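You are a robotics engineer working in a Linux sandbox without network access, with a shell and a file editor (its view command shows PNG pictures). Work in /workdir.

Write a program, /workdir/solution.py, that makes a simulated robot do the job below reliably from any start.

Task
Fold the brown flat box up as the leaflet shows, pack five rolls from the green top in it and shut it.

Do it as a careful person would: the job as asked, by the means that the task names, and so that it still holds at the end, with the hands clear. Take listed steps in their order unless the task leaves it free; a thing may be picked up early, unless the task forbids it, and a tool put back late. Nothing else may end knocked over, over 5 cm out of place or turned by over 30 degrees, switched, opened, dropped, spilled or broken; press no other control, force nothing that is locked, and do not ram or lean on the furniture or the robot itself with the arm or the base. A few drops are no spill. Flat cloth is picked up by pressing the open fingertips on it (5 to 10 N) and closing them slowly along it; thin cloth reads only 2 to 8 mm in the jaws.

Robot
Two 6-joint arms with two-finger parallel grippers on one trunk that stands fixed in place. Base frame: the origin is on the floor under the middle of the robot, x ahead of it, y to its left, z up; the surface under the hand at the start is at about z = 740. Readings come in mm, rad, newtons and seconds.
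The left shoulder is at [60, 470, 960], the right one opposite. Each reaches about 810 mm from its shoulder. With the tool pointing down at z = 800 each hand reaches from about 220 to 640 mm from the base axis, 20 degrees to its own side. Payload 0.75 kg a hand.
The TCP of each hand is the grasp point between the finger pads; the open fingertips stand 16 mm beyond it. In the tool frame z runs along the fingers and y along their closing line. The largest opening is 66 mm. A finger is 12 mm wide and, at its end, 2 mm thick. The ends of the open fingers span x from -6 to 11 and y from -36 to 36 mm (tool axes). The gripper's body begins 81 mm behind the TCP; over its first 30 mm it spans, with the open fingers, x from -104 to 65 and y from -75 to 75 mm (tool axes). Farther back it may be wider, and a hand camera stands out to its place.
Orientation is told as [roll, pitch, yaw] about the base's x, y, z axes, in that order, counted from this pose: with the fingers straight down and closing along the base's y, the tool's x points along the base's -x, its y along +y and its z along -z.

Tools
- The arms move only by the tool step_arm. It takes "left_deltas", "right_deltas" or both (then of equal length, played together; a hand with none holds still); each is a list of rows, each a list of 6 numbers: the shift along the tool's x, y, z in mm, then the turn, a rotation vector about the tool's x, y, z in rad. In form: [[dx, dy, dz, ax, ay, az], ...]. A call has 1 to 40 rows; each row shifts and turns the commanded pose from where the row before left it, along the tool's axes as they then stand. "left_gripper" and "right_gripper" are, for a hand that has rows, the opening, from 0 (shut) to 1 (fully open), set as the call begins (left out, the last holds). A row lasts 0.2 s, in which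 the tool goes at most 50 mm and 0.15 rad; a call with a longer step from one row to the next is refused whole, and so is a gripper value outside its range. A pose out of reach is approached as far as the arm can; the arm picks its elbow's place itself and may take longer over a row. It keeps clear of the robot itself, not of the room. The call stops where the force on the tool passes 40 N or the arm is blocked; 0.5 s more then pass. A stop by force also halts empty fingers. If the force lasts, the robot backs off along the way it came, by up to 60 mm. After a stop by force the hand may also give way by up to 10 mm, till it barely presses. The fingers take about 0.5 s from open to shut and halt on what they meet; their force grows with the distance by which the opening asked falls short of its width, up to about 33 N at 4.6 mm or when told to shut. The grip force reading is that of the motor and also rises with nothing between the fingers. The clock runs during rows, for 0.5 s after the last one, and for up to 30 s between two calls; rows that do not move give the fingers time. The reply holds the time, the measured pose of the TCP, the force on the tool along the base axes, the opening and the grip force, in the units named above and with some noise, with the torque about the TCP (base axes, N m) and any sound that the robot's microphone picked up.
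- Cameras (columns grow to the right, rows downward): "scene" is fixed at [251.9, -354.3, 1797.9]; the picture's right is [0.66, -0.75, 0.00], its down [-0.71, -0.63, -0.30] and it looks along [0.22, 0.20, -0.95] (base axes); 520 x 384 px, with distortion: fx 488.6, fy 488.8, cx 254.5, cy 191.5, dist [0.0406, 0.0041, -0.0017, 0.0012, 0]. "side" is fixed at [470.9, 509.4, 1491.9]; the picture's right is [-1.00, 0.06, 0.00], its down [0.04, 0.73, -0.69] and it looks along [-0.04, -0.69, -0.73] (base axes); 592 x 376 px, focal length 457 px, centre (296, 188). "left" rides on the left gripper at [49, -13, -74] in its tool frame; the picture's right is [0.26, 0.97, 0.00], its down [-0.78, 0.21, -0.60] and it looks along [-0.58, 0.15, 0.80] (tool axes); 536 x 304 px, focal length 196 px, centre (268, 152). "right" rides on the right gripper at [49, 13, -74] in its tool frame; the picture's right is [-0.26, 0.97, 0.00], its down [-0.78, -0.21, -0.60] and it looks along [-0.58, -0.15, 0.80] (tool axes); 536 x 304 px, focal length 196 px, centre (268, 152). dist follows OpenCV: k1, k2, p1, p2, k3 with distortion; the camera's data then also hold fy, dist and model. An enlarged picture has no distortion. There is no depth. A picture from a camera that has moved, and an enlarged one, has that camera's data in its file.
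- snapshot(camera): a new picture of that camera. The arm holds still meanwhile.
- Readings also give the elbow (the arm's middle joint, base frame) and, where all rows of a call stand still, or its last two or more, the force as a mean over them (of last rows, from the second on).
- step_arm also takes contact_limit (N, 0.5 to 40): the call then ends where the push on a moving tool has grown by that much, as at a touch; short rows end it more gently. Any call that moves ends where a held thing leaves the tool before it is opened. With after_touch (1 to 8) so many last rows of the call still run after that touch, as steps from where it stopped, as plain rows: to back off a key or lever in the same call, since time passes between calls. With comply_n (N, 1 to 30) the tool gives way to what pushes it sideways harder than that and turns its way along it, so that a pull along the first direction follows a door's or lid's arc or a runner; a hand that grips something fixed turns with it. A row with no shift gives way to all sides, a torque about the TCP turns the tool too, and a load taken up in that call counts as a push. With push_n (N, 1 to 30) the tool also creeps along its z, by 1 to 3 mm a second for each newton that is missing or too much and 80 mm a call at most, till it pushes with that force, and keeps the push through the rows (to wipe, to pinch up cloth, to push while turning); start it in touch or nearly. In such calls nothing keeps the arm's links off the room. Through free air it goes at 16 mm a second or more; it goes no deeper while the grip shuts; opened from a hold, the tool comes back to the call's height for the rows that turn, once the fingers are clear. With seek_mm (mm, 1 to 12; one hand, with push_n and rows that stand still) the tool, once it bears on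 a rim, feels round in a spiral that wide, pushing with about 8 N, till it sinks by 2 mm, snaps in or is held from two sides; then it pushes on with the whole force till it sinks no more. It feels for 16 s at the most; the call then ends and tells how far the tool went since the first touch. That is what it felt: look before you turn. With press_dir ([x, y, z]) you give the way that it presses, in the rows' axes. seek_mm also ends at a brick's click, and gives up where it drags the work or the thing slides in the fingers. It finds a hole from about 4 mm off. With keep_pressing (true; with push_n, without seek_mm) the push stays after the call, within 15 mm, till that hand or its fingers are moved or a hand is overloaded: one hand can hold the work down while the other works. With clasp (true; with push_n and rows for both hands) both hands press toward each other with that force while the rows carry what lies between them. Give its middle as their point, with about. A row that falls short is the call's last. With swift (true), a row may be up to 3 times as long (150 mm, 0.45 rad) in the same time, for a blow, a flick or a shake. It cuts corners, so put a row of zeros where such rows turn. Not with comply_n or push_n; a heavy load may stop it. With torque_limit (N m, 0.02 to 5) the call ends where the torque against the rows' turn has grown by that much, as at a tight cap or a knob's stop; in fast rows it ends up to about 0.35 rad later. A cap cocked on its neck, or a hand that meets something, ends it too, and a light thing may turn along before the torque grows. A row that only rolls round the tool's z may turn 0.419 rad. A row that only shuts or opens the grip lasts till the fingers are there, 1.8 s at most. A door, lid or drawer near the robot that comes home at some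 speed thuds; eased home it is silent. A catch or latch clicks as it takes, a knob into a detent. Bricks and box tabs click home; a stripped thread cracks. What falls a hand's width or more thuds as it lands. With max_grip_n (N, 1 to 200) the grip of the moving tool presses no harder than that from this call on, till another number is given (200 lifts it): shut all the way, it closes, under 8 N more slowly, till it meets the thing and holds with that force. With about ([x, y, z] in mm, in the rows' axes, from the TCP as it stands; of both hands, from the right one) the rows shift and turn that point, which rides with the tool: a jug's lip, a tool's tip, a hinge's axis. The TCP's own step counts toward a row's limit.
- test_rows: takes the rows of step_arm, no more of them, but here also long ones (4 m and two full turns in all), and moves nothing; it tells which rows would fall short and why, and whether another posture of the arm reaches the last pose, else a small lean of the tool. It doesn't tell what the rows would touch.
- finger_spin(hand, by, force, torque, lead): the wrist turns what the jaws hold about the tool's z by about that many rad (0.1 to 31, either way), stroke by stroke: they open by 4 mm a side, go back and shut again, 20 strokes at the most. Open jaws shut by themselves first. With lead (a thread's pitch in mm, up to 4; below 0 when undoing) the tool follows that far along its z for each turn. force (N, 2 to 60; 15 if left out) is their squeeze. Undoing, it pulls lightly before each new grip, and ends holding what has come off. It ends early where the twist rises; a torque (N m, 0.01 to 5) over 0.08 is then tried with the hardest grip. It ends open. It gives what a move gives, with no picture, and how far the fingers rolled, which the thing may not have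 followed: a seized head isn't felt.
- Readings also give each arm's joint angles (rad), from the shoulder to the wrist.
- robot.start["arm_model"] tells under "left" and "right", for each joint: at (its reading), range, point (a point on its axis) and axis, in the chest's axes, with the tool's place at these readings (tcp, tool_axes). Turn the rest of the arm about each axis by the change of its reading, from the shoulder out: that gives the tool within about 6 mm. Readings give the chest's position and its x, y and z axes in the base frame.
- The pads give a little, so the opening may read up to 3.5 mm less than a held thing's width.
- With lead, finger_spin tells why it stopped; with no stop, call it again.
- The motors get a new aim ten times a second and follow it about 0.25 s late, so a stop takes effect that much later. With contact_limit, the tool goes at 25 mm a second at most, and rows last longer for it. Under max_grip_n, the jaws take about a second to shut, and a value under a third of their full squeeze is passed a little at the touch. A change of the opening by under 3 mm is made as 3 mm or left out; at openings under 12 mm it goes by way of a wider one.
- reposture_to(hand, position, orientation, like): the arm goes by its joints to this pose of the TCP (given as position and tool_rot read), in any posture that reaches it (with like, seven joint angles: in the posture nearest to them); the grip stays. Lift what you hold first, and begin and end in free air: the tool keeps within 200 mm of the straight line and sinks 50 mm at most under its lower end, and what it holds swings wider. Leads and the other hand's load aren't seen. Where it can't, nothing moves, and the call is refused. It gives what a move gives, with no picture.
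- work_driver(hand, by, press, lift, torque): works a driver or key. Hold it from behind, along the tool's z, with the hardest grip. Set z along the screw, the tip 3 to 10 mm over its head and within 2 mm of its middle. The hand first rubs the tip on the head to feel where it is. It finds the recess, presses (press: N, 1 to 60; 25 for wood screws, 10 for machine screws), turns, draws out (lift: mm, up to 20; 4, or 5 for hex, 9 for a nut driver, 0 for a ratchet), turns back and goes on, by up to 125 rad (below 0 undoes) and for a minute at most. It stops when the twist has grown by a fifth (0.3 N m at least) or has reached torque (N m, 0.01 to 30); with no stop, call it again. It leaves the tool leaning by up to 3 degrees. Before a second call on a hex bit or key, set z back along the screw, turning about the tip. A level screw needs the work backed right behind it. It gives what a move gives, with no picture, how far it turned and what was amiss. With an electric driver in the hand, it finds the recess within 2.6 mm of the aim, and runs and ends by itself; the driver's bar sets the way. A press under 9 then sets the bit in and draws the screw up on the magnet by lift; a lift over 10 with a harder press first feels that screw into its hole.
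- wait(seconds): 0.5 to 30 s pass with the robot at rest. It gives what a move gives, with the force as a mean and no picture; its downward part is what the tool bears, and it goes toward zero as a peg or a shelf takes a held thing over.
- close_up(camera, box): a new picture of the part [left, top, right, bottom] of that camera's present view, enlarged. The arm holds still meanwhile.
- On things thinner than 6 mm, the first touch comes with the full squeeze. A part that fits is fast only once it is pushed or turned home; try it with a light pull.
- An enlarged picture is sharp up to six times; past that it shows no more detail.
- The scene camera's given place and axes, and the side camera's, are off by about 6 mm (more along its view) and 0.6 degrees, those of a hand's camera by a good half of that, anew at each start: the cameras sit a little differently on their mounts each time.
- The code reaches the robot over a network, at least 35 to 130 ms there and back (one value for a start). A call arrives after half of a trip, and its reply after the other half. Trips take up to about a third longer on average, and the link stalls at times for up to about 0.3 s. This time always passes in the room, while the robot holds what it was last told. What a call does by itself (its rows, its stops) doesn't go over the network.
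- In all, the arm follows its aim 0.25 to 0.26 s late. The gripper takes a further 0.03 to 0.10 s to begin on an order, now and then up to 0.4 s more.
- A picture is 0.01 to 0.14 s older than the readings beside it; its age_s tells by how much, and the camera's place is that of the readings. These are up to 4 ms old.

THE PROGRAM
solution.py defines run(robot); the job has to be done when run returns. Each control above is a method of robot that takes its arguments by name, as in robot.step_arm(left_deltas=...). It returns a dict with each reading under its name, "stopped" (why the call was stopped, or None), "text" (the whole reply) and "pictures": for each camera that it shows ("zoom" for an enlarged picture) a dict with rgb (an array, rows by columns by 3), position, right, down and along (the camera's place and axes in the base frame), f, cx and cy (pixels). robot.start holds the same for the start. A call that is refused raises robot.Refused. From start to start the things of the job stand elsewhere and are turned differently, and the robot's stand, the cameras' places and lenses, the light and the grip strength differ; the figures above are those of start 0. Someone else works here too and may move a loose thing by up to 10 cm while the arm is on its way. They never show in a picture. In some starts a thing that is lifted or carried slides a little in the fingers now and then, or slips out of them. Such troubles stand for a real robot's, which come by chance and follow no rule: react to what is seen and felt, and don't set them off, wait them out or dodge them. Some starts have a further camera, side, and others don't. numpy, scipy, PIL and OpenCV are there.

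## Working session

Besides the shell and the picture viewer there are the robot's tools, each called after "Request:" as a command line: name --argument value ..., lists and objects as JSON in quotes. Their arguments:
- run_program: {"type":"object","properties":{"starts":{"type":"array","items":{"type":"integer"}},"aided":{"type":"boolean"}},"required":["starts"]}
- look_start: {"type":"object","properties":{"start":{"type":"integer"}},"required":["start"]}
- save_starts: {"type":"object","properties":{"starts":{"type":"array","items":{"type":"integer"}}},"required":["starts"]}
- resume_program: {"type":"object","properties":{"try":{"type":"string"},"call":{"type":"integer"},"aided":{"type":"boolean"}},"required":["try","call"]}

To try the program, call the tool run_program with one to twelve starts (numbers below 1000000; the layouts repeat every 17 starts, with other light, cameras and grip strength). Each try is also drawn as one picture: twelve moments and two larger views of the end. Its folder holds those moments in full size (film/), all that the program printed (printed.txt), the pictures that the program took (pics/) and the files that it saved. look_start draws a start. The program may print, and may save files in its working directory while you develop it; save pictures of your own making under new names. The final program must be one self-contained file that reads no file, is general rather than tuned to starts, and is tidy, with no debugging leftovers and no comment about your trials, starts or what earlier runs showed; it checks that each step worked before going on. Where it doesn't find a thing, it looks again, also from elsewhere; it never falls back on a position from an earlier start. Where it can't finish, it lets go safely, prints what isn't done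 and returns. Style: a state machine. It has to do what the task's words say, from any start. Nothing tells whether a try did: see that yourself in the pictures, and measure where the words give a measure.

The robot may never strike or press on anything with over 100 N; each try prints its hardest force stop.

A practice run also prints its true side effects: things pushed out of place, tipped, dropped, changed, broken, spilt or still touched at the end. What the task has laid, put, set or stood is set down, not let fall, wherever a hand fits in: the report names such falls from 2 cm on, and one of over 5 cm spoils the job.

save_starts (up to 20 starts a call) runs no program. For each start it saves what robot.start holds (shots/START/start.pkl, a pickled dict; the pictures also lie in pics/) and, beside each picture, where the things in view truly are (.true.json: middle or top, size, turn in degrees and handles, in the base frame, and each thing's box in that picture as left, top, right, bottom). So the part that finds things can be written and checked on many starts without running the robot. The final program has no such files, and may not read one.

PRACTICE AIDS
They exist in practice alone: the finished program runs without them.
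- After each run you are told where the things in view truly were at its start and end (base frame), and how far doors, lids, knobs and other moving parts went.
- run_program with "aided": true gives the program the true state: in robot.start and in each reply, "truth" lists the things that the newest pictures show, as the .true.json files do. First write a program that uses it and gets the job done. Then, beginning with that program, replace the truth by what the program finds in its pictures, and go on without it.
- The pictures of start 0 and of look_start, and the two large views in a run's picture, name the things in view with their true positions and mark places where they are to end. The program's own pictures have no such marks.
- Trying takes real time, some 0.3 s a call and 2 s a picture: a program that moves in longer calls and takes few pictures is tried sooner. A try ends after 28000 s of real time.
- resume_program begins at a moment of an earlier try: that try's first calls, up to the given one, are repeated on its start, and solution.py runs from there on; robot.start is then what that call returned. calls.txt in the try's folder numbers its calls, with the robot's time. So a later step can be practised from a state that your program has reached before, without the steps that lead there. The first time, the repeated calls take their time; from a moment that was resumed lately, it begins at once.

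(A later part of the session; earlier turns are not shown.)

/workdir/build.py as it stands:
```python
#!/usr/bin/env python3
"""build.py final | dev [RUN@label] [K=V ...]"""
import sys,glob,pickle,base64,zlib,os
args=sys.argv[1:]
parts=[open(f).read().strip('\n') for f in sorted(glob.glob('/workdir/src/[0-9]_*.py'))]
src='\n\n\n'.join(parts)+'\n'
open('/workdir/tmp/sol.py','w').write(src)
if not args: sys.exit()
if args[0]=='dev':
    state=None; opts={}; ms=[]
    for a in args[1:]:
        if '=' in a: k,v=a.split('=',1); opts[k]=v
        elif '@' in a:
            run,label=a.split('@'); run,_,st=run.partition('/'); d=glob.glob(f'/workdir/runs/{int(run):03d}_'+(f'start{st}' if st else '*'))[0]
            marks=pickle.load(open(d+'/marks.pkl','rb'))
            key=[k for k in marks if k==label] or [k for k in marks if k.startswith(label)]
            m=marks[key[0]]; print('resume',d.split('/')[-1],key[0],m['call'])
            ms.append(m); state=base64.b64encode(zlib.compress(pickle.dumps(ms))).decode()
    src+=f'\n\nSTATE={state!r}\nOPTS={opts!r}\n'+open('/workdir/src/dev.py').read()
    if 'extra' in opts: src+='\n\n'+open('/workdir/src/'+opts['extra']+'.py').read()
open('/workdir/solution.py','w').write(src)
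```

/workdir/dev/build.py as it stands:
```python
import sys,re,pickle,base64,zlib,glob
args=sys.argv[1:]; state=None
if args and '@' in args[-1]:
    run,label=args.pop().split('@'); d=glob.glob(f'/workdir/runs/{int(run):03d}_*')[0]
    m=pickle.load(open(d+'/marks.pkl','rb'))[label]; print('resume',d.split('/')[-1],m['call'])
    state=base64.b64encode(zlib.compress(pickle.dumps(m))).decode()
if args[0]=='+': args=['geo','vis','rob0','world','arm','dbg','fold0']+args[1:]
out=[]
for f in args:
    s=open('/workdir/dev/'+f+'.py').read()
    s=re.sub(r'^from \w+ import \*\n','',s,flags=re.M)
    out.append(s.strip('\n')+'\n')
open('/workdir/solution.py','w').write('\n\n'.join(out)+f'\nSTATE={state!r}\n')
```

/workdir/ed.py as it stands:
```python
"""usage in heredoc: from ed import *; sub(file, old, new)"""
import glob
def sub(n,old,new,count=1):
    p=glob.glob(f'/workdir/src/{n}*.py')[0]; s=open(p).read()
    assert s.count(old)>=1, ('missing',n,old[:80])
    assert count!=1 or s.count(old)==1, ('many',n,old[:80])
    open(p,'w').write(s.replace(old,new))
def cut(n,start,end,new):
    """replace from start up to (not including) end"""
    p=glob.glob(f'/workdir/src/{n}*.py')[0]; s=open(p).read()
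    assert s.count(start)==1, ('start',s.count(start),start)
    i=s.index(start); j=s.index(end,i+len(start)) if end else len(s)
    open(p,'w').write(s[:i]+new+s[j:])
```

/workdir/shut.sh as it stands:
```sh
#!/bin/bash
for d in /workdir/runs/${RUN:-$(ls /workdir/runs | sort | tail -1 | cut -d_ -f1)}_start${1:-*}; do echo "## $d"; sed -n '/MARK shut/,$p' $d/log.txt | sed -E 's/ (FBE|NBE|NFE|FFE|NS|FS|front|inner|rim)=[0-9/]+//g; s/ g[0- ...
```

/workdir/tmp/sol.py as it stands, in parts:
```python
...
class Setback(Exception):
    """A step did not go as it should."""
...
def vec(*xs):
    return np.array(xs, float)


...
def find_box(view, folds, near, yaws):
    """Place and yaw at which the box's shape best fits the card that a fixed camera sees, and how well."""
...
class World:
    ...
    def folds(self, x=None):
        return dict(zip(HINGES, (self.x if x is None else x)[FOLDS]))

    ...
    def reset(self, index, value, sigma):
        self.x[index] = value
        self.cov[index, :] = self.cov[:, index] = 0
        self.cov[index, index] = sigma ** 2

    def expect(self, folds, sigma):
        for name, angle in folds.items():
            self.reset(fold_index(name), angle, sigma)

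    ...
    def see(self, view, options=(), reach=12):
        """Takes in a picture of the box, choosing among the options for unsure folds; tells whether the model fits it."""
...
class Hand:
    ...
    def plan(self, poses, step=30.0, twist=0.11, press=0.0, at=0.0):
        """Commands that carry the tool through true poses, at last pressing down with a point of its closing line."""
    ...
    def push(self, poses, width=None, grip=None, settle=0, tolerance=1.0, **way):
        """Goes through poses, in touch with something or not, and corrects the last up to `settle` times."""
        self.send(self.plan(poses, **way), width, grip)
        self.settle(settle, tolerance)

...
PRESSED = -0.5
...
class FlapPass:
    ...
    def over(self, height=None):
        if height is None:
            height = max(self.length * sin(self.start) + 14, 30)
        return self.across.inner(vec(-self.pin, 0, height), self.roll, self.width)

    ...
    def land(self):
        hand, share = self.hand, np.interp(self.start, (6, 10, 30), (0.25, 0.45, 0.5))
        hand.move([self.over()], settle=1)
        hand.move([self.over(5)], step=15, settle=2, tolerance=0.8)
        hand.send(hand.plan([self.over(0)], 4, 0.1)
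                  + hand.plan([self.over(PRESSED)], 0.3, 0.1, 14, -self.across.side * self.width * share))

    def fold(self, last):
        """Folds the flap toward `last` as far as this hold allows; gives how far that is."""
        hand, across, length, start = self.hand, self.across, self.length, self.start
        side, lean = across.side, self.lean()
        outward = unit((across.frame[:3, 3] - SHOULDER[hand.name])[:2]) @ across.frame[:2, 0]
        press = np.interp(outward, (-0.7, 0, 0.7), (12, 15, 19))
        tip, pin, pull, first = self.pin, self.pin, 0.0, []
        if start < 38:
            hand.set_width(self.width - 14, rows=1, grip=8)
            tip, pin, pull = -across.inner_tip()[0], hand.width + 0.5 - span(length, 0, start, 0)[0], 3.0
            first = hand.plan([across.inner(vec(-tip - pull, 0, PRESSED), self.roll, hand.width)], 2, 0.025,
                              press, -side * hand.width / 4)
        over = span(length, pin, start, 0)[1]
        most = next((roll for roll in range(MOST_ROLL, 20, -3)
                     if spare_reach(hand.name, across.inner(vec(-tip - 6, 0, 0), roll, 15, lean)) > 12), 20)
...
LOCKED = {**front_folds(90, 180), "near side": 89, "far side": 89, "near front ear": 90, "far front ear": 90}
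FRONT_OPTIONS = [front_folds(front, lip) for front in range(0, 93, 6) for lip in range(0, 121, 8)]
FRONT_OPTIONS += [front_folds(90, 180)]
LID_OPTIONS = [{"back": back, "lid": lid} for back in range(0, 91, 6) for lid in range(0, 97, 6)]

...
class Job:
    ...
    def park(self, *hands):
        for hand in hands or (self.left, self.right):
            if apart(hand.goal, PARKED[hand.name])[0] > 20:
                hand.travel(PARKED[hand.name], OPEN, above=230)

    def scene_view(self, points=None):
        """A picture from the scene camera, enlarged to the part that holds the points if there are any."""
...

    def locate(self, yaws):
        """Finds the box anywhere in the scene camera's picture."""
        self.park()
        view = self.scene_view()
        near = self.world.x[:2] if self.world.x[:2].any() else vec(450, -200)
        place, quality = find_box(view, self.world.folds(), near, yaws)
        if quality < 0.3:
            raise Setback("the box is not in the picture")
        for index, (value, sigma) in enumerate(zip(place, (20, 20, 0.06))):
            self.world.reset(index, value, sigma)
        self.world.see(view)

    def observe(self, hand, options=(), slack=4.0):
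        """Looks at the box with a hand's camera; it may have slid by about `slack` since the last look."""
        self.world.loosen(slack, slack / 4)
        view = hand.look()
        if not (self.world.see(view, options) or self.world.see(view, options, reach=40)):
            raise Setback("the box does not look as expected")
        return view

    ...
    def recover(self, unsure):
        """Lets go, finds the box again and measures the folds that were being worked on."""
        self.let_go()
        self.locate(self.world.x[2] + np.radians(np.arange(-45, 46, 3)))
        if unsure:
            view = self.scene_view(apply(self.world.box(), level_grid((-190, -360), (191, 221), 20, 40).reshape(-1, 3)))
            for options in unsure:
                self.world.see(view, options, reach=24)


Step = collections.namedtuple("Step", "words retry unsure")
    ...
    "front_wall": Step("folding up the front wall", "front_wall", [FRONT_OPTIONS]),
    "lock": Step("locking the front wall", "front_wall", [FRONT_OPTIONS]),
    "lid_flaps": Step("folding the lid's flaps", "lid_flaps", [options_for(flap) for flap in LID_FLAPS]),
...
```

```bash
cd /workdir; ./shut.sh
```

```text
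## /workdir/runs/080_start0
=== MARK shut.705 real 0
706 look_at_lid:1776 R14 tip -148,-172,202 miss 2,-2,2 w66 F-5,-10,-2 | NW=83 tuck=66 box 405 59 1 
707 SEE right look_at_lid:1776 ok clash 0.04 1.0s box 401 60 1.1 err [-4.3  0.7  0.1]
708 shut:1801 L14 tip 1,129,81 miss 1,2,2 w66 F4,-2,4 | NW=83 tuck=66 box 405 59 1 
709 SEE left shut:1801 ok clash 0.01 0.1s box 400 60 1.1 err [-4.9  0.6  0.1]
710 shut:1802 L6 tip 4,86,41 miss 4,1,1 w0 F-8,6,5 | NW=83 box 405 59 1 
711 shut:1802 L1 tip -1,84,38 miss -1,-1,-1 w0 F5,-2,-1 | NW=83 box 405 59 1 
712 shut:1803 R17 tip 1,-345,40 miss 1,3,1 w20 F-8,-1,5 | tuck=66 box 405 59 1 
713 swing_lid_up:1536 R5 tip 6,-282,38 miss 6,-1,1 w20 F-8,-4,6 | FW=89 tuck=66 box 405 59 1 
714 swing_lid_up:1539 R24 tip 4,-79,164 miss 4,-0,4 w66 F-9,-9,2 | FW=89 lid=12 NW=83 tuck=66 box 406 60 1 
715 swing_lid_up:1542 R11 tip 1,-62,99 miss 1,2,6 w66 F2,0,6 | back=90 FW=89 lid=33 box 406 60 1 
716 swing_lid_up:1542 R1 tip -1,-62,94 miss -1,1,2 w66 F-2,-3,5 | back=90 lid=34 box 406 60 1 
717 swing_lid_up:1542 R4 tip 3,-66,76 miss 3,3,8 w66 F-10,-7,7 | back=90 lid=41 box 406 60 1 
718 swing_lid_up:1542 R1 tip 4,-66,72 miss 4,3,5 w66 F0,1,7 | back=90 lid=43 box 406 60 1 
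719 lower_lid:1559 R3 tip 5,-66,69 miss 5,1,9 w66 F-7,-8,8 | back=90 lid=45 box 406 60 1 
720 lower_lid:1559 R1 tip 4,-70,60 miss 4,-2,1 w66 F-4,-5,8 | back=90 lid=51 box 406 60 1 
721 lower_lid:1559 R2 tip 4,-69,54 miss 4,-5,-1 w66 F-7,-7,9 | back=90 lid=57 tuck=66 box 406 60 1 
722 lower_lid:1559 R2 tip 4,-67,50 miss 4,-5,-2 w66 F-6,-8,8 | back=90 lid=63 tuck=66 box 406 60 1 
723 tuck_in:1569 L9 tip 3,91,103 miss 3,-1,1 w0 F-10,6,3 | back=90 lid=64 tuck=66 box 406 60 1 
724 tuck_in:1569 L1 tip 2,90,102 miss 2,-2,-0 w0 F11,-5,-6 | back=90 lid=65 tuck=66 box 406 60 1 
725 tuck_in:1572 L6 tip 3,71,86 miss 3,1,1 w0 F-9,8,5 | back=90 lid=65 tuck=96 box 406 60 1 
726 tuck_in:1572 L1 tip 4,68,86 miss 4,-1,1 w0 F4,1,4 | back=90 lid=65 tuck=100 box 406 60 1 
727 tuck_in:1572 L2 tip 3,63,83 miss 3,3,-0 w0 F-9,9,5 | back=90 lid=65 tuck=111 box 406 60 1 
728 tuck_in:1572 L1 tip 1,60,83 miss 1,0,-0 w0 F-9,9,3 | back=90 lid=65 tuck=116 box 406 60 1 
729 lower_lid:1559 R2 tip 4,-66,48 miss 4,-6,-0 w66 F-9,-12,11 | back=90 lid=66 tuck=118 box 406 60 1 
730 tuck_in:1575 L2 tip 2,63,77 miss 2,1,-0 w0 F1,1,4 | back=90 lid=69 tuck=114 box 406 60 1 
731 lower_lid:1559 R2 tip 4,-65,45 miss 4,-5,-0 w66 F-8,-10,12 | back=90 lid=70 tuck=115 box 406 60 1 
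732 tuck_in:1575 L3 tip 2,67,70 miss 2,1,1 w0 F4,-0,4 | back=90 lid=73 tuck=110 box 406 60 1 
733 lower_lid:1559 R2 tip 4,-63,42 miss 4,-5,-0 w66 F-9,-11,10 | back=90 lid=75 tuck=110 box 406 60 1 
734 tuck_in:1575 L3 tip 2,72,64 miss 2,2,2 w0 F3,0,4 | back=90 lid=79 tuck=100 box 406 60 1 
735 tuck_in:1576 L6 tip -0,131,98 miss -0,-1,0 w0 F8,-5,-7 | back=90 FW=89 lid=79 tuck=96 box 406 61 1 
736 lower_lid:1559 R2 tip 4,-62,36 miss 4,-4,-2 w66 F-7,-9,9 | back=90 FW=89 lid=83 tuck=96 box 406 61 1 
737 lower_lid:1559 R2 tip 4,-62,34 miss 4,-5,-1 w66 F-6,-8,9 | back=90 FW=89 lid=86 tuck=94 box 406 61 1 
738 shut:1816 R7 tip -3,-101,90 miss -3,5,3 w66 F9,7,-7 | back=90 lid=86 tuck=93 box 406 64 1 
=== MARK check.738 real 38
739 park:1204 R23 tip -112,-654,242 miss 3,3,-2 w66 F-7,5,-5 | FW=89 lid=86 NW=88 tuck=93 box 406 64 1 
740 check:1829 L14 tip -30,149,110 miss -0,-1,0 w66 F9,-6,-3 | lid=86 NW=88 tuck=93 box 406 64 1 
741 SEE left check:1829 ok clash 0.01 0.9s box 401 64 1.4 err [-5.2 -0.3  0.4] lid=86/86 tuck=88/93
742 check:1836 L26 tip -2,55,99 miss -2,0,-1 w50 F-11,12,-0 | FW=89 lid=86 NW=88 tuck=93 box 406 64 1 
743 check:1837 L1 tip -1,54,90 miss -1,-1,0 w50 F3,-3,5 | FW=89 lid=86 NW=88 tuck=93 box 406 64 1 
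744 check:1837 L1 tip -1,54,89 miss -1,-1,-1 w50 F1,-4,4 | FW=89 lid=86 NW=88 tuck=93 box 406 64 1 
745 check:1838 L10 tip -1,55,54 miss -1,0,-0 w50 F3,-4,6 | FW=89 lid=90 NW=88 tuck=90 box 406 64 1 
746 check:1838 L1 tip -1,56,53 miss -1,1,-1 w50 F-11,10,2 | FW=89 lid=90 NW=88 tuck=90 box 406 64 1 
747 check:1838 L1 tip 0,56,53 miss 0,1,-1 w50 F2,-3,-5 | FW=89 lid=90 NW=88 tuck=90 box 406 64 1 
748 check:1839 L5 tip 1,56,109 miss 1,1,-1 w50 F-2,2,-7 | FW=89 lid=90 NW=88 tuck=90 box 406 64 1 
749 check:1829 L26 tip -30,149,110 miss -0,-1,-0 w66 F10,-10,-2 | lid=90 NW=88 tuck=90 box 406 64 1 
750 SEE left check:1829 ok clash 0.01 0.8s box 401 63 1.4 err [-5.4 -0.9  0.4] lid=99/90
751 park:1204 L16 tip -96,367,244 miss -1,-2,0 w66 F9,-3,2 | box 406 64 1 
SHOT end box 406 64 1 [[454.0, 23.0, 753.0, 0.0], [453.0, 100.0, 753.0, 0.0], [359.0, 18.0, 753.0, 0.0], [356.0, 99.0, 753.0, 0.0], [405.0, 60.0, 753.
END real 52 offsets [-0.6  0.3 -0.2  0.9  2.  -0.4] [ 0.7  0.1  0.  -1.8  1.1 -0.4]
```

Request:
resume_program --try "070_start0" --call 749 --aided true

```text
start 0: the program ran to its end; ended at 1236 s after 51 calls; force stops 0; side effects: none; picture: runs/081_start0/film.png
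truly, at the start (base frame, mm): brown flat box middle [449.0, -232.0, 741.0], turned -158.0 degrees; roll middle [477.0, 123.0, 750.0], turned 84.0 degrees; brown flat box inside top [449.0, -234.0, 743.0], turned -158.0 degrees; roll middle [327.0, 9.0, 750.0], turned -101.0 degrees; roll middle [566.0, 120.0, 750.0], turned 94.0 degrees; roll middle [440.0, 27.0, 750.0], turned 35.0 degrees; roll middle [355.0, 140.0, 750.0], turned -27.0 degrees; brown flat box right front ear middle [285.0, -182.0, 741.0], turned to -0.0 degrees (shut 90.0, open 0.0); brown flat box wall top middle [397.0, -104.0, 741.0], turned to -0.0 degrees (shut 90.0, open 0.0); brown flat box front wall middle [409.0, -132.0, 741.0], turned to -0.0 degrees (shut 90.0, open 0.0); brown flat box inner wall middle [387.0, -77.0, 741.0], turned to -0.0 degrees (shut 90.0, open 0.0); brown flat box right side middle [325.0, -282.0, 741.0], turned to 0.0 degrees (shut 90.0, open 0.0); brown flat box left front ear middle [532.0, -83.0, 741.0], turned to -0.0 degrees (shut 90.0, open 0.0); brown flat box right back ear middle [365.0, -382.0, 741.0], turned to 0.0 degrees (shut 90.0, open 0.0); brown flat box back wall middle [489.0, -333.0, 741.0], turned to -0.0 degrees (shut 90.0, open 0.0); brown flat box left side middle [572.0, -183.0, 741.0], turned to 0.0 degrees (shut 90.0, open 0.0)
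truly, at the end (base frame, mm): brown flat box middle [405.0, 74.0, 741.0], turned -179.0 degrees; roll middle [454.0, 32.0, 753.0], turned -66.0 degrees; brown flat box inside top [405.0, 72.0, 743.0], turned -179.0 degrees; roll middle [452.0, 110.0, 753.0], turned 36.0 degrees; roll middle [359.0, 27.0, 753.0], turned 41.0 degrees; roll middle [356.0, 109.0, 753.0], turned -2.0 degrees; roll middle [405.0, 70.0, 753.0], turned -46.0 degrees; hinge pin middle [389.0, 572.0, 759.0], turned -90.0 degrees; hinge pin middle [427.0, 572.0, 759.0], turned -90.0 degrees; hinge pin middle [465.0, 572.0, 759.0], turned -90.0 degrees; pin rest middle [445.0, 575.0, 750.0], turned -90.0 degrees; hinge pin middle [503.0, 572.0, 759.0], turned -90.0 degrees; brown flat box wall top middle [403.0, 152.0, 795.0], turned to 81.8 degrees (shut 90.0, open 0.0); brown flat box right front ear middle [326.0, 150.0, 768.0], turned to 89.6 degrees (shut 90.0, open 0.0); brown flat box front wall middle [403.0, 155.0, 768.0], turned to 89.5 degrees (shut 90.0, open 0.0); brown flat box inner wall middle [403.0, 148.0, 769.0], turned to 97.4 degrees (shut 90.0, open 0.0)
truly, parts that move: brown flat box right front ear turns from 90 (shut) to 0 (open) degrees: -0 at the start, -0 to 89.6 on the way, 89.6 at the end; brown flat box wall top turns from 90 (shut) to 0 (open) degrees: -0 at the start, -0 to 81.8 on the way, 81.8 at the end; brown flat box front wall turns from 90 (shut) to 0 (open) degrees: -0 at the start, -0 to 89.5 on the way, 89.5 at the end; brown flat box inner wall turns from 90 (shut) to 0 (open) degrees: -0 at the start, -0 to 97.6 on the way, 97.4 at the end; brown flat box right side turns from 90 (shut) to 0 (open) degrees: 0 at the start, 0 to 89.5 on the way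, 89.5 at the end; brown flat box left front ear turns from 90 (shut) to 0 (open) degrees: -0 at the start, -0 to -0 on the way, -0 at the end; brown flat box right back ear turns from 90 (shut) to 0 (open) degrees: 0 at the start, 0 to 90 on the way, 89.4 at the end; brown flat box back wall turns from 90 (shut) to 0 (open) degrees: -0 at the start, -0 to 90.5 on the way, 87.1 at the end
```

```bash
cd /workdir; ./shut.sh
```

```text
## /workdir/runs/081_start0
=== MARK shut.749 real 0
750 look_at_lid:1776 R14 tip -149,-173,205 miss 1,-3,5 w66 F-5,-10,-2 | back=51 FW=89 lid=47 NW=84 tuck=52 box 406 67 2 
751 SEE right look_at_lid:1776 ok clash 0.01 1.0s box 402 66 2.5 err [-3.8 -1.2  0.5] back=51/51 lid=47/47 tuck=57/52 NW=90/84
752 shut:1801 L14 tip 1,127,78 miss 1,-1,-0 w66 F0,1,3 | lid=47 NW=84 tuck=52 box 406 67 2 
753 SEE left shut:1801 ok clash 0.01 0.1s box 400 68 2.0 err [-6.5  0.6 -0. ] tuck=57/52 NW=90/84
754 shut:1802 L6 tip 1,85,41 miss 1,0,2 w0 F-8,6,5 | lid=47 NW=84 tuck=52 box 406 67 2 
755 shut:1802 L1 tip 1,85,40 miss 1,0,1 w0 F-8,4,6 | lid=47 NW=84 tuck=52 box 406 67 2 
756 shut:1803 R17 tip 1,-344,42 miss 1,4,2 w20 F-7,-1,4 | back=51 box 406 67 2 
757 push_back_wall_up:1548 R9 tip 8,-132,14 miss 8,2,4 w20 F-7,-6,4 | back=51 FW=89 lid=47 box 406 67 2 
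758 push_back_wall_up:1548 R1 tip 2,-131,13 miss 2,3,2 w20 F2,0,2 | back=51 lid=47 box 406 67 2 
759 push_back_wall_up:1549 R16 tip 6,-95,39 miss 6,-3,0 w19 F-8,-9,5 | back=88 lid=46 tuck=52 box 407 68 3 
760 push_back_wall_up:1549 R1 tip 1,-93,39 miss 1,-0,1 w19 F-5,-6,4 | back=90 lid=46 tuck=52 box 405 68 2 
761 push_back_wall_up:1550 R4 tip 1,-91,52 miss 1,1,3 w20 F1,0,-8 | back=84 lid=50 tuck=52 box 405 68 2 
762 push_back_wall_up:1552 R2 tip 4,-82,59 miss 4,2,6 w20 F-6,-7,4 | back=85 lid=52 tuck=52 box 405 68 2 
763 push_back_wall_up:1552 R2 tip 5,-77,61 miss 5,1,5 w35 F-9,-10,4 | back=86 lid=53 tuck=52 box 405 68 2 
764 push_back_wall_up:1552 R2 tip 4,-73,62 miss 4,-0,2 w50 F-7,-9,5 | back=86 lid=55 tuck=52 box 405 68 2 
765 push_back_wall_up:1552 R2 tip 3,-67,64 miss 3,0,2 w66 F-9,-8,4 | back=85 lid=57 tuck=52 box 405 68 2 
766 lower_lid:1559 R1 tip 3,-67,63 miss 3,1,3 w66 F-8,-8,5 | back=84 lid=60 tuck=52 box 405 68 2 
767 lower_lid:1559 R1 tip 4,-68,62 miss 4,-0,2 w66 F-7,-7,6 | back=83 lid=62 tuck=52 box 405 68 2 
768 lower_lid:1559 R1 tip 4,-68,59 miss 4,-0,-0 w66 F-6,-5,5 | back=84 lid=64 tuck=52 box 405 68 2 
769 lower_lid:1559 R2 tip 4,-68,54 miss 4,-3,-2 w66 F-8,-7,7 | back=84 lid=68 tuck=52 box 405 68 2 
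770 lower_lid:1559 R2 tip 4,-66,50 miss 4,-3,-2 w66 F-7,-7,7 | back=85 lid=72 tuck=52 box 405 68 2 
771 tuck_in:1569 L9 tip 1,93,106 miss 1,-1,-1 w0 F-8,5,4 | back=86 FW=89 lid=72 tuck=52 box 405 68 2 
772 tuck_in:1569 L1 tip 1,93,106 miss 1,-1,-1 w0 F11,-4,-7 | back=86 FW=89 lid=72 tuck=52 box 405 68 2 
773 tuck_in:1572 L7 tip 1,72,83 miss 1,2,-0 w0 F-8,8,4 | back=86 lid=72 tuck=86 box 405 68 2 
774 tuck_in:1572 L1 tip 1,71,83 miss 1,1,-0 w0 F-10,9,3 | back=86 lid=72 tuck=89 box 405 68 2 
775 tuck_in:1572 L2 tip 2,63,83 miss 2,3,0 w0 F-9,9,5 | back=85 lid=73 tuck=103 box 405 68 2 
776 tuck_in:1572 L1 tip 1,60,82 miss 1,-0,-0 w0 F-4,7,4 | back=85 lid=73 tuck=109 box 405 68 2 
777 lower_lid:1559 R2 tip 4,-64,48 miss 4,-4,-0 w66 F-8,-11,9 | back=86 lid=73 tuck=110 box 405 68 2 
778 tuck_in:1575 L2 tip 3,65,77 miss 3,3,-0 w0 F3,1,4 | back=86 lid=75 tuck=102 box 405 68 2 
779 lower_lid:1559 R2 tip 4,-63,45 miss 4,-4,-1 w66 F-9,-10,9 | back=86 lid=77 tuck=102 box 405 68 2 
780 tuck_in:1575 L3 tip 4,68,67 miss 4,2,0 w0 F3,-1,4 | back=86 lid=78 tuck=98 box 405 68 2 
781 lower_lid:1559 R2 tip 4,-62,41 miss 4,-4,-2 w66 F-8,-10,9 | back=87 lid=82 tuck=98 box 405 68 2 
782 tuck_in:1575 L2 tip 2,71,63 miss 2,1,1 w0 F3,-3,4 | back=87 lid=82 tuck=93 box 406 68 2 
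783 tuck_in:1576 L6 tip 1,132,98 miss 1,0,-0 w0 F10,-6,-7 | back=87 FW=89 lid=82 tuck=93 box 406 69 2 
784 lower_lid:1559 R2 tip 5,-61,39 miss 5,-3,1 w66 F-8,-10,10 | back=87 FW=89 lid=83 tuck=93 box 406 70 2 
785 lower_lid:1559 R2 tip 5,-60,36 miss 5,-3,1 w66 F-9,-9,9 | back=87 FW=89 lid=86 tuck=92 box 406 70 2 
786 shut:1816 R7 tip -3,-102,91 miss -3,5,4 w66 F9,8,-7 | back=87 lid=86 tuck=91 box 405 74 1 
=== MARK check.786 real 44
787 park:1204 R23 tip -125,-663,243 miss 0,1,-1 w66 F-6,5,-4 | FW=89 lid=86 NW=88 tuck=91 box 405 74 1 
788 check:1829 L14 tip -31,149,110 miss -1,-1,-0 w66 F10,-8,-3 | FW=89 lid=86 NW=88 tuck=91 box 405 74 1 
789 SEE left check:1829 ok clash 0.01 0.9s box 401 73 1.6 err [-4.3 -1.4  0.6] lid=87/86 tuck=88/91
790 check:1836 L26 tip -1,56,99 miss -1,1,-1 w50 F-11,13,-1 | FW=89 lid=86 NW=88 tuck=91 box 405 74 1 
791 check:1837 L1 tip -1,55,89 miss -1,0,-1 w50 F3,-3,5 | FW=89 lid=86 NW=88 tuck=91 box 405 74 1 
792 check:1837 L1 tip -2,56,88 miss -2,1,-2 w50 F-11,11,-0 | FW=89 lid=86 NW=88 tuck=91 box 405 74 1 
793 check:1838 L10 tip -0,59,52 miss -0,4,-2 w50 F1,-2,6 | FW=89 lid=93 NW=88 tuck=87 box 405 74 1 
794 check:1838 L1 tip -0,57,52 miss -0,2,-2 w50 F-9,11,2 | FW=89 lid=94 NW=88 tuck=86 box 405 74 1 
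795 check:1838 L1 tip 1,56,53 miss 1,1,-1 w50 F-2,2,-6 | FW=89 lid=94 NW=88 tuck=86 box 405 74 1 
796 check:1839 L5 tip -0,56,110 miss -0,1,-0 w50 F-2,2,-6 | FW=89 lid=94 NW=88 tuck=86 box 405 74 1 
797 check:1829 L26 tip -30,153,109 miss -0,3,-1 w66 F10,-9,-3 | FW=89 lid=94 NW=88 tuck=86 box 405 74 1 
798 SEE left check:1829 ok clash 0.01 0.9s box 401 72 1.7 err [-4.4 -1.6  0.7] lid=92/94
799 park:1204 L16 tip -95,359,244 miss -2,-1,-0 w66 F10,-3,3 | box 405 74 1 
SHOT end box 405 74 1 [[454.0, 32.0, 753.0, 0.0], [452.0, 110.0, 753.0, 0.0], [359.0, 27.0, 753.0, 0.0], [356.0, 109.0, 753.0, 0.0], [405.0, 70.0, 753
END real 57 offsets [-0.7  0.3 -0.4  1.   2.1 -0.5] [ 0.7  0.1 -0.  -1.8  1.1 -0.4]
```

View /workdir/runs/080_start0/end.png

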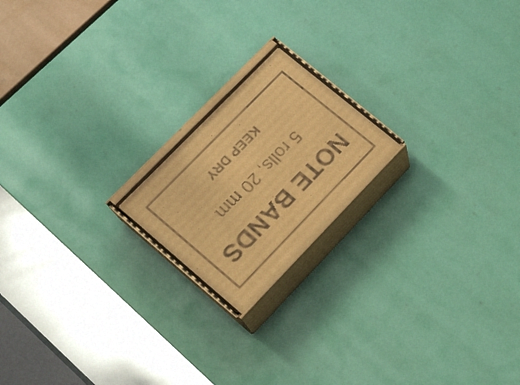

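```bash
cd /workdir; grep -B7 -A3 "SETBACK near_side" runs/072_start11/log.txt | cut -c1-220 | head -40; grep -h "SETBACK" runs/07[0-5]*/log.txt | cut -c1-150 | sort | uniq -c | sort -rn | head -30
```

```text
111 164s land:1031 R1 tip -129,-1,30 miss 3,-1,0 w66 g0 F-7,1,5 |  box 411 -333 26 
112 165s land:1032 R2 tip -130,-2,7 miss 1,-2,2 w66 g0 F4,0,6 |  box 411 -333 26 
113 166s land:1032 R1 tip -132,-2,4 miss -1,-2,-1 w66 g0 F2,-0,4 |  box 411 -333 26 
114 167s land:1032 R1 tip -131,-1,6 miss 1,-1,1 w66 g0 F-2,1,-10 |  box 411 -333 26 
115 168s land:1033 R4 tip -125,-1,4 miss 6,-1,4 w66 g0 F-5,-4,32 | NS=-1 box 411 -333 26 
   stop; forces before ([4.8, -1.8, -0.6], [-2.7, -5.3, 31.5]) after [-0.8, 0.7, 0.5] [-1.5, -0.8, 10.0]
116 169s fold:1044 R1 tip -129,-1,3 miss 2,-1,4 w57 g2 F-2,-0,10 | NBE=1 NS=-1 box 411 -333 26 [stopped: stopped in row 1 (right hand): the force on the tool passed its limit at 43]
!!! SETBACK near_side stopped in row 1 (right hand): the force on the tool passed its limit at 43 N (the readings are from after the stop); the commanded pose is now the measured one send:876 <- set_width:907 <- fold:104
117 170s let_go:1806 R2 tip -127,-1,4 miss 3,0,1 w66 g0 F0,2,7 | NBE=1 box 409 -333 26 
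118 172s let_go:1807 R6 tip -131,-1,78 miss -0,-0,-1 w66 g0 F0,1,-9 | NBE=1 box 408 -333 26 
119 176s park:1210 R17 tip -214,-191,240 miss -3,3,-4 w66 g0 F-4,8,-5 | NBE=1 box 408 -333 26 
      8 !!! SETBACK far_side the box does not look as expected observe:1242 <- look_from:1250 <- fold_flap:1384 <- far_side:1630
      6 !!! SETBACK lock a pose is out of the left hand's reach joints:806 <- plan:826 <- push:889 <- click_tabs:1567 <- lock:1714
      6 !!! SETBACK clear a roll cannot be carried to its place plan_carry:1595 <- carry:1600 <- shift_roll:1634 <- put_rolls_aside:1651 <- clear:1672
      5 !!! SETBACK front_wall the box does not look as expected observe:1294 <- look_from:1302 <- look_at_front:1481 <- front_wall:1703
      5 !!! SETBACK ears the box does not look as expected observe:1294 <- look_from:1302 <- fold_ear:1450 <- ears:1691
      3 !!! SETBACK lip the box does not look as expected observe:1294 <- fold_flap:1437 <- lip:1696
      3 !!! SETBACK far_side the box does not look as expected observe:1242 <- bring:1350 <- far_side:1629
      2 !!! SETBACK shut stopped in row 1 (right hand): the force on the tool passed its limit at 40 N (the readings are from after the stop); the commanded p
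      2 !!! SETBACK lock the box does not look as expected observe:1294 <- roll_lip_over:1544 <- lock:1713
      2 !!! SETBACK lock stopped in row 2 (left hand): the force on the tool passed its limit at 40 N (the readings are from after the stop); the commanded po
      2 !!! SETBACK lip the box does not look as expected observe:1242 <- look_from:1250 <- fold_flap:1384 <- lip:1635
      2 !!! SETBACK check the lid does not stay shut check:1850
      2 !!! SETBACK back_ears stopped in row 27 (right hand): the force on the tool passed its limit at 40 N (the readings are from after the stop); the comma
      1 !!! SETBACK shut the box does not look as expected observe:1294 <- look_from:1302 <- look_at_lid:1778 <- shut:1802
      1 !!! SETBACK shut stopped in row 11 (right hand): the force on the tool passed its limit at 40 N (the readings are from after the stop); the commanded 
      1 !!! SETBACK shut stopped in row 1 (right hand): the force on the tool passed its limit at 49 N (the readings are from after the stop); the commanded p
      1 !!! SETBACK shut stopped in row 1 (right hand): the force on the tool passed its limit at 44 N (the readings are from after the stop); the commanded p
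      1 !!! SETBACK near_side the near side does not stay up fold_flap:1443 <- near_side:1679
      1 !!! SETBACK near_side the near side does not stay up fold_flap:1395 <- near_side:1625
      1 !!! SETBACK near_side stopped in row 1 (right hand): the force on the tool passed its limit at 43 N (the readings are from after the stop); the comman
      1 !!! SETBACK lock a pose is out of the left hand's reach joints:806 <- plan:826 <- push:889 <- roll_lip_over:1549 <- lock:1713
      1 !!! SETBACK lip the box does not come to its place bring:1361 <- lip:1636
      1 !!! SETBACK front_wall the box does not look as expected observe:1294 <- bring:1407 <- front_wall:1700
      1 !!! SETBACK front_ears the box does not look as expected observe:1241 <- pin:1303 <- turn_ears_in:1416 <- front_ears:1645
      1 !!! SETBACK ears stopped in row 2 (right hand): the force on the tool passed its limit at 40 N (the readings are from after the stop); the commanded p
      1 !!! SETBACK clear stopped in row 8 (left hand): the held thing left the tool; the commanded pose is now the measured one send:876 <- move:894 <- trave
      1 !!! SETBACK check the box does not look as expected observe:1294 <- look_from:1302 <- check:1839
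      1 !!! SETBACK back_ears the box does not look as expected observe:1242 <- bring:1359 <- turn_ears_in:1413 <- back_ears:1639
      1 !!! SETBACK back_ears stopped in row 28 (right hand): the force on the tool passed its limit at 40 N (the readings are from after the stop); the comma
      1 !!! SETBACK back_ears stopped in row 22 (right hand): the force on the tool passed its limit at 40 N (the readings are from after the stop); the comma
```

```bash
cd /workdir; python3 - <<'E'
from ed import *
sub(5,'''                  + hand.plan([self.over(PRESSED)], 0.3, 0.1, 14, -self.across.side * self.width * share))
''','''                  + hand.plan([self.over(PRESSED)], 0.3, 0.1, 14, at))
        if hand.force > 28:
            hand.push([self.over(PRESSED)], press=max(38 - hand.force, 4), at=at)
''')
sub(5,'''        hand, share = self.hand, np.interp(self.start, (6, 10, 30), (0.25, 0.45, 0.5))
''','''        hand = self.hand
        at = -self.across.side * self.width * np.interp(self.start, (6, 10, 30), (0.25, 0.45, 0.5))
''')
sub(5,'''        press = np.interp(outward, (-0.7, 0, 0.7), (12, 15, 19))
''','''        press = hand.press + np.interp(outward, (-0.7, 0, 0.7), (-2, 1, 5))
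''')
cut(6,'''    def locate(self, yaws):''','''    def observe(self''','''    def locate(self, yaws, guesses=({},)):
        """Finds the box anywhere in the scene camera's picture, with the best of some guesses at its folds."""
        self.park()
        view = self.scene_view()
        near = self.world.x[:2] if self.world.x[:2].any() else vec(450, -200)
        found = [(*find_box(view, {**self.world.folds(), **guess}, near, yaws), guess) for guess in guesses]
        place, quality, guess = max(found, key=lambda entry: entry[1])
        if quality < 0.3:
            raise Setback("the box is not in the picture")
        for index, (value, sigma) in enumerate(zip(place, (20, 20, 0.06))):
            self.world.reset(index, value, sigma)
        self.world.expect(guess, 8)
        self.world.see(view)

''')
sub(6,'''        self.locate(self.world.x[2] + np.radians(np.arange(-45, 46, 3)))
''','''        guesses = LID_GUESSES if LID_OPTIONS in unsure else [{}]
        self.locate(self.world.x[2] + np.radians(np.arange(-45, 46, 3)), guesses)
''')
sub(6,'''LID_OPTIONS = [''','''LOCK_OPTIONS = [{**LOCKED, **option, "near side": 74, "far side": 74} for option in FRONT_OPTIONS[:-1]] + [LOCKED]
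LID_GUESSES = [{"back": back, "lid": lid} for back, lid in ((0, 0), (24, 0), (45, 15), (52, 47), (88, 90))]
LID_OPTIONS = [''')
sub(6,'''"lock": Step("locking the front wall", "front_wall", [FRONT_OPTIONS]),''','''"lock": Step("locking the front wall", "front_wall", [LOCK_OPTIONS]),''')
E
./build.py; python3 mock.py 1 2 7 2>&1 | tail -12; ./build.py dev setbacks=5
```

```text
1 calls 592; 2 calls 577; 7 calls 573; 
set_down:1632 joint jump 0.77 in 1
```

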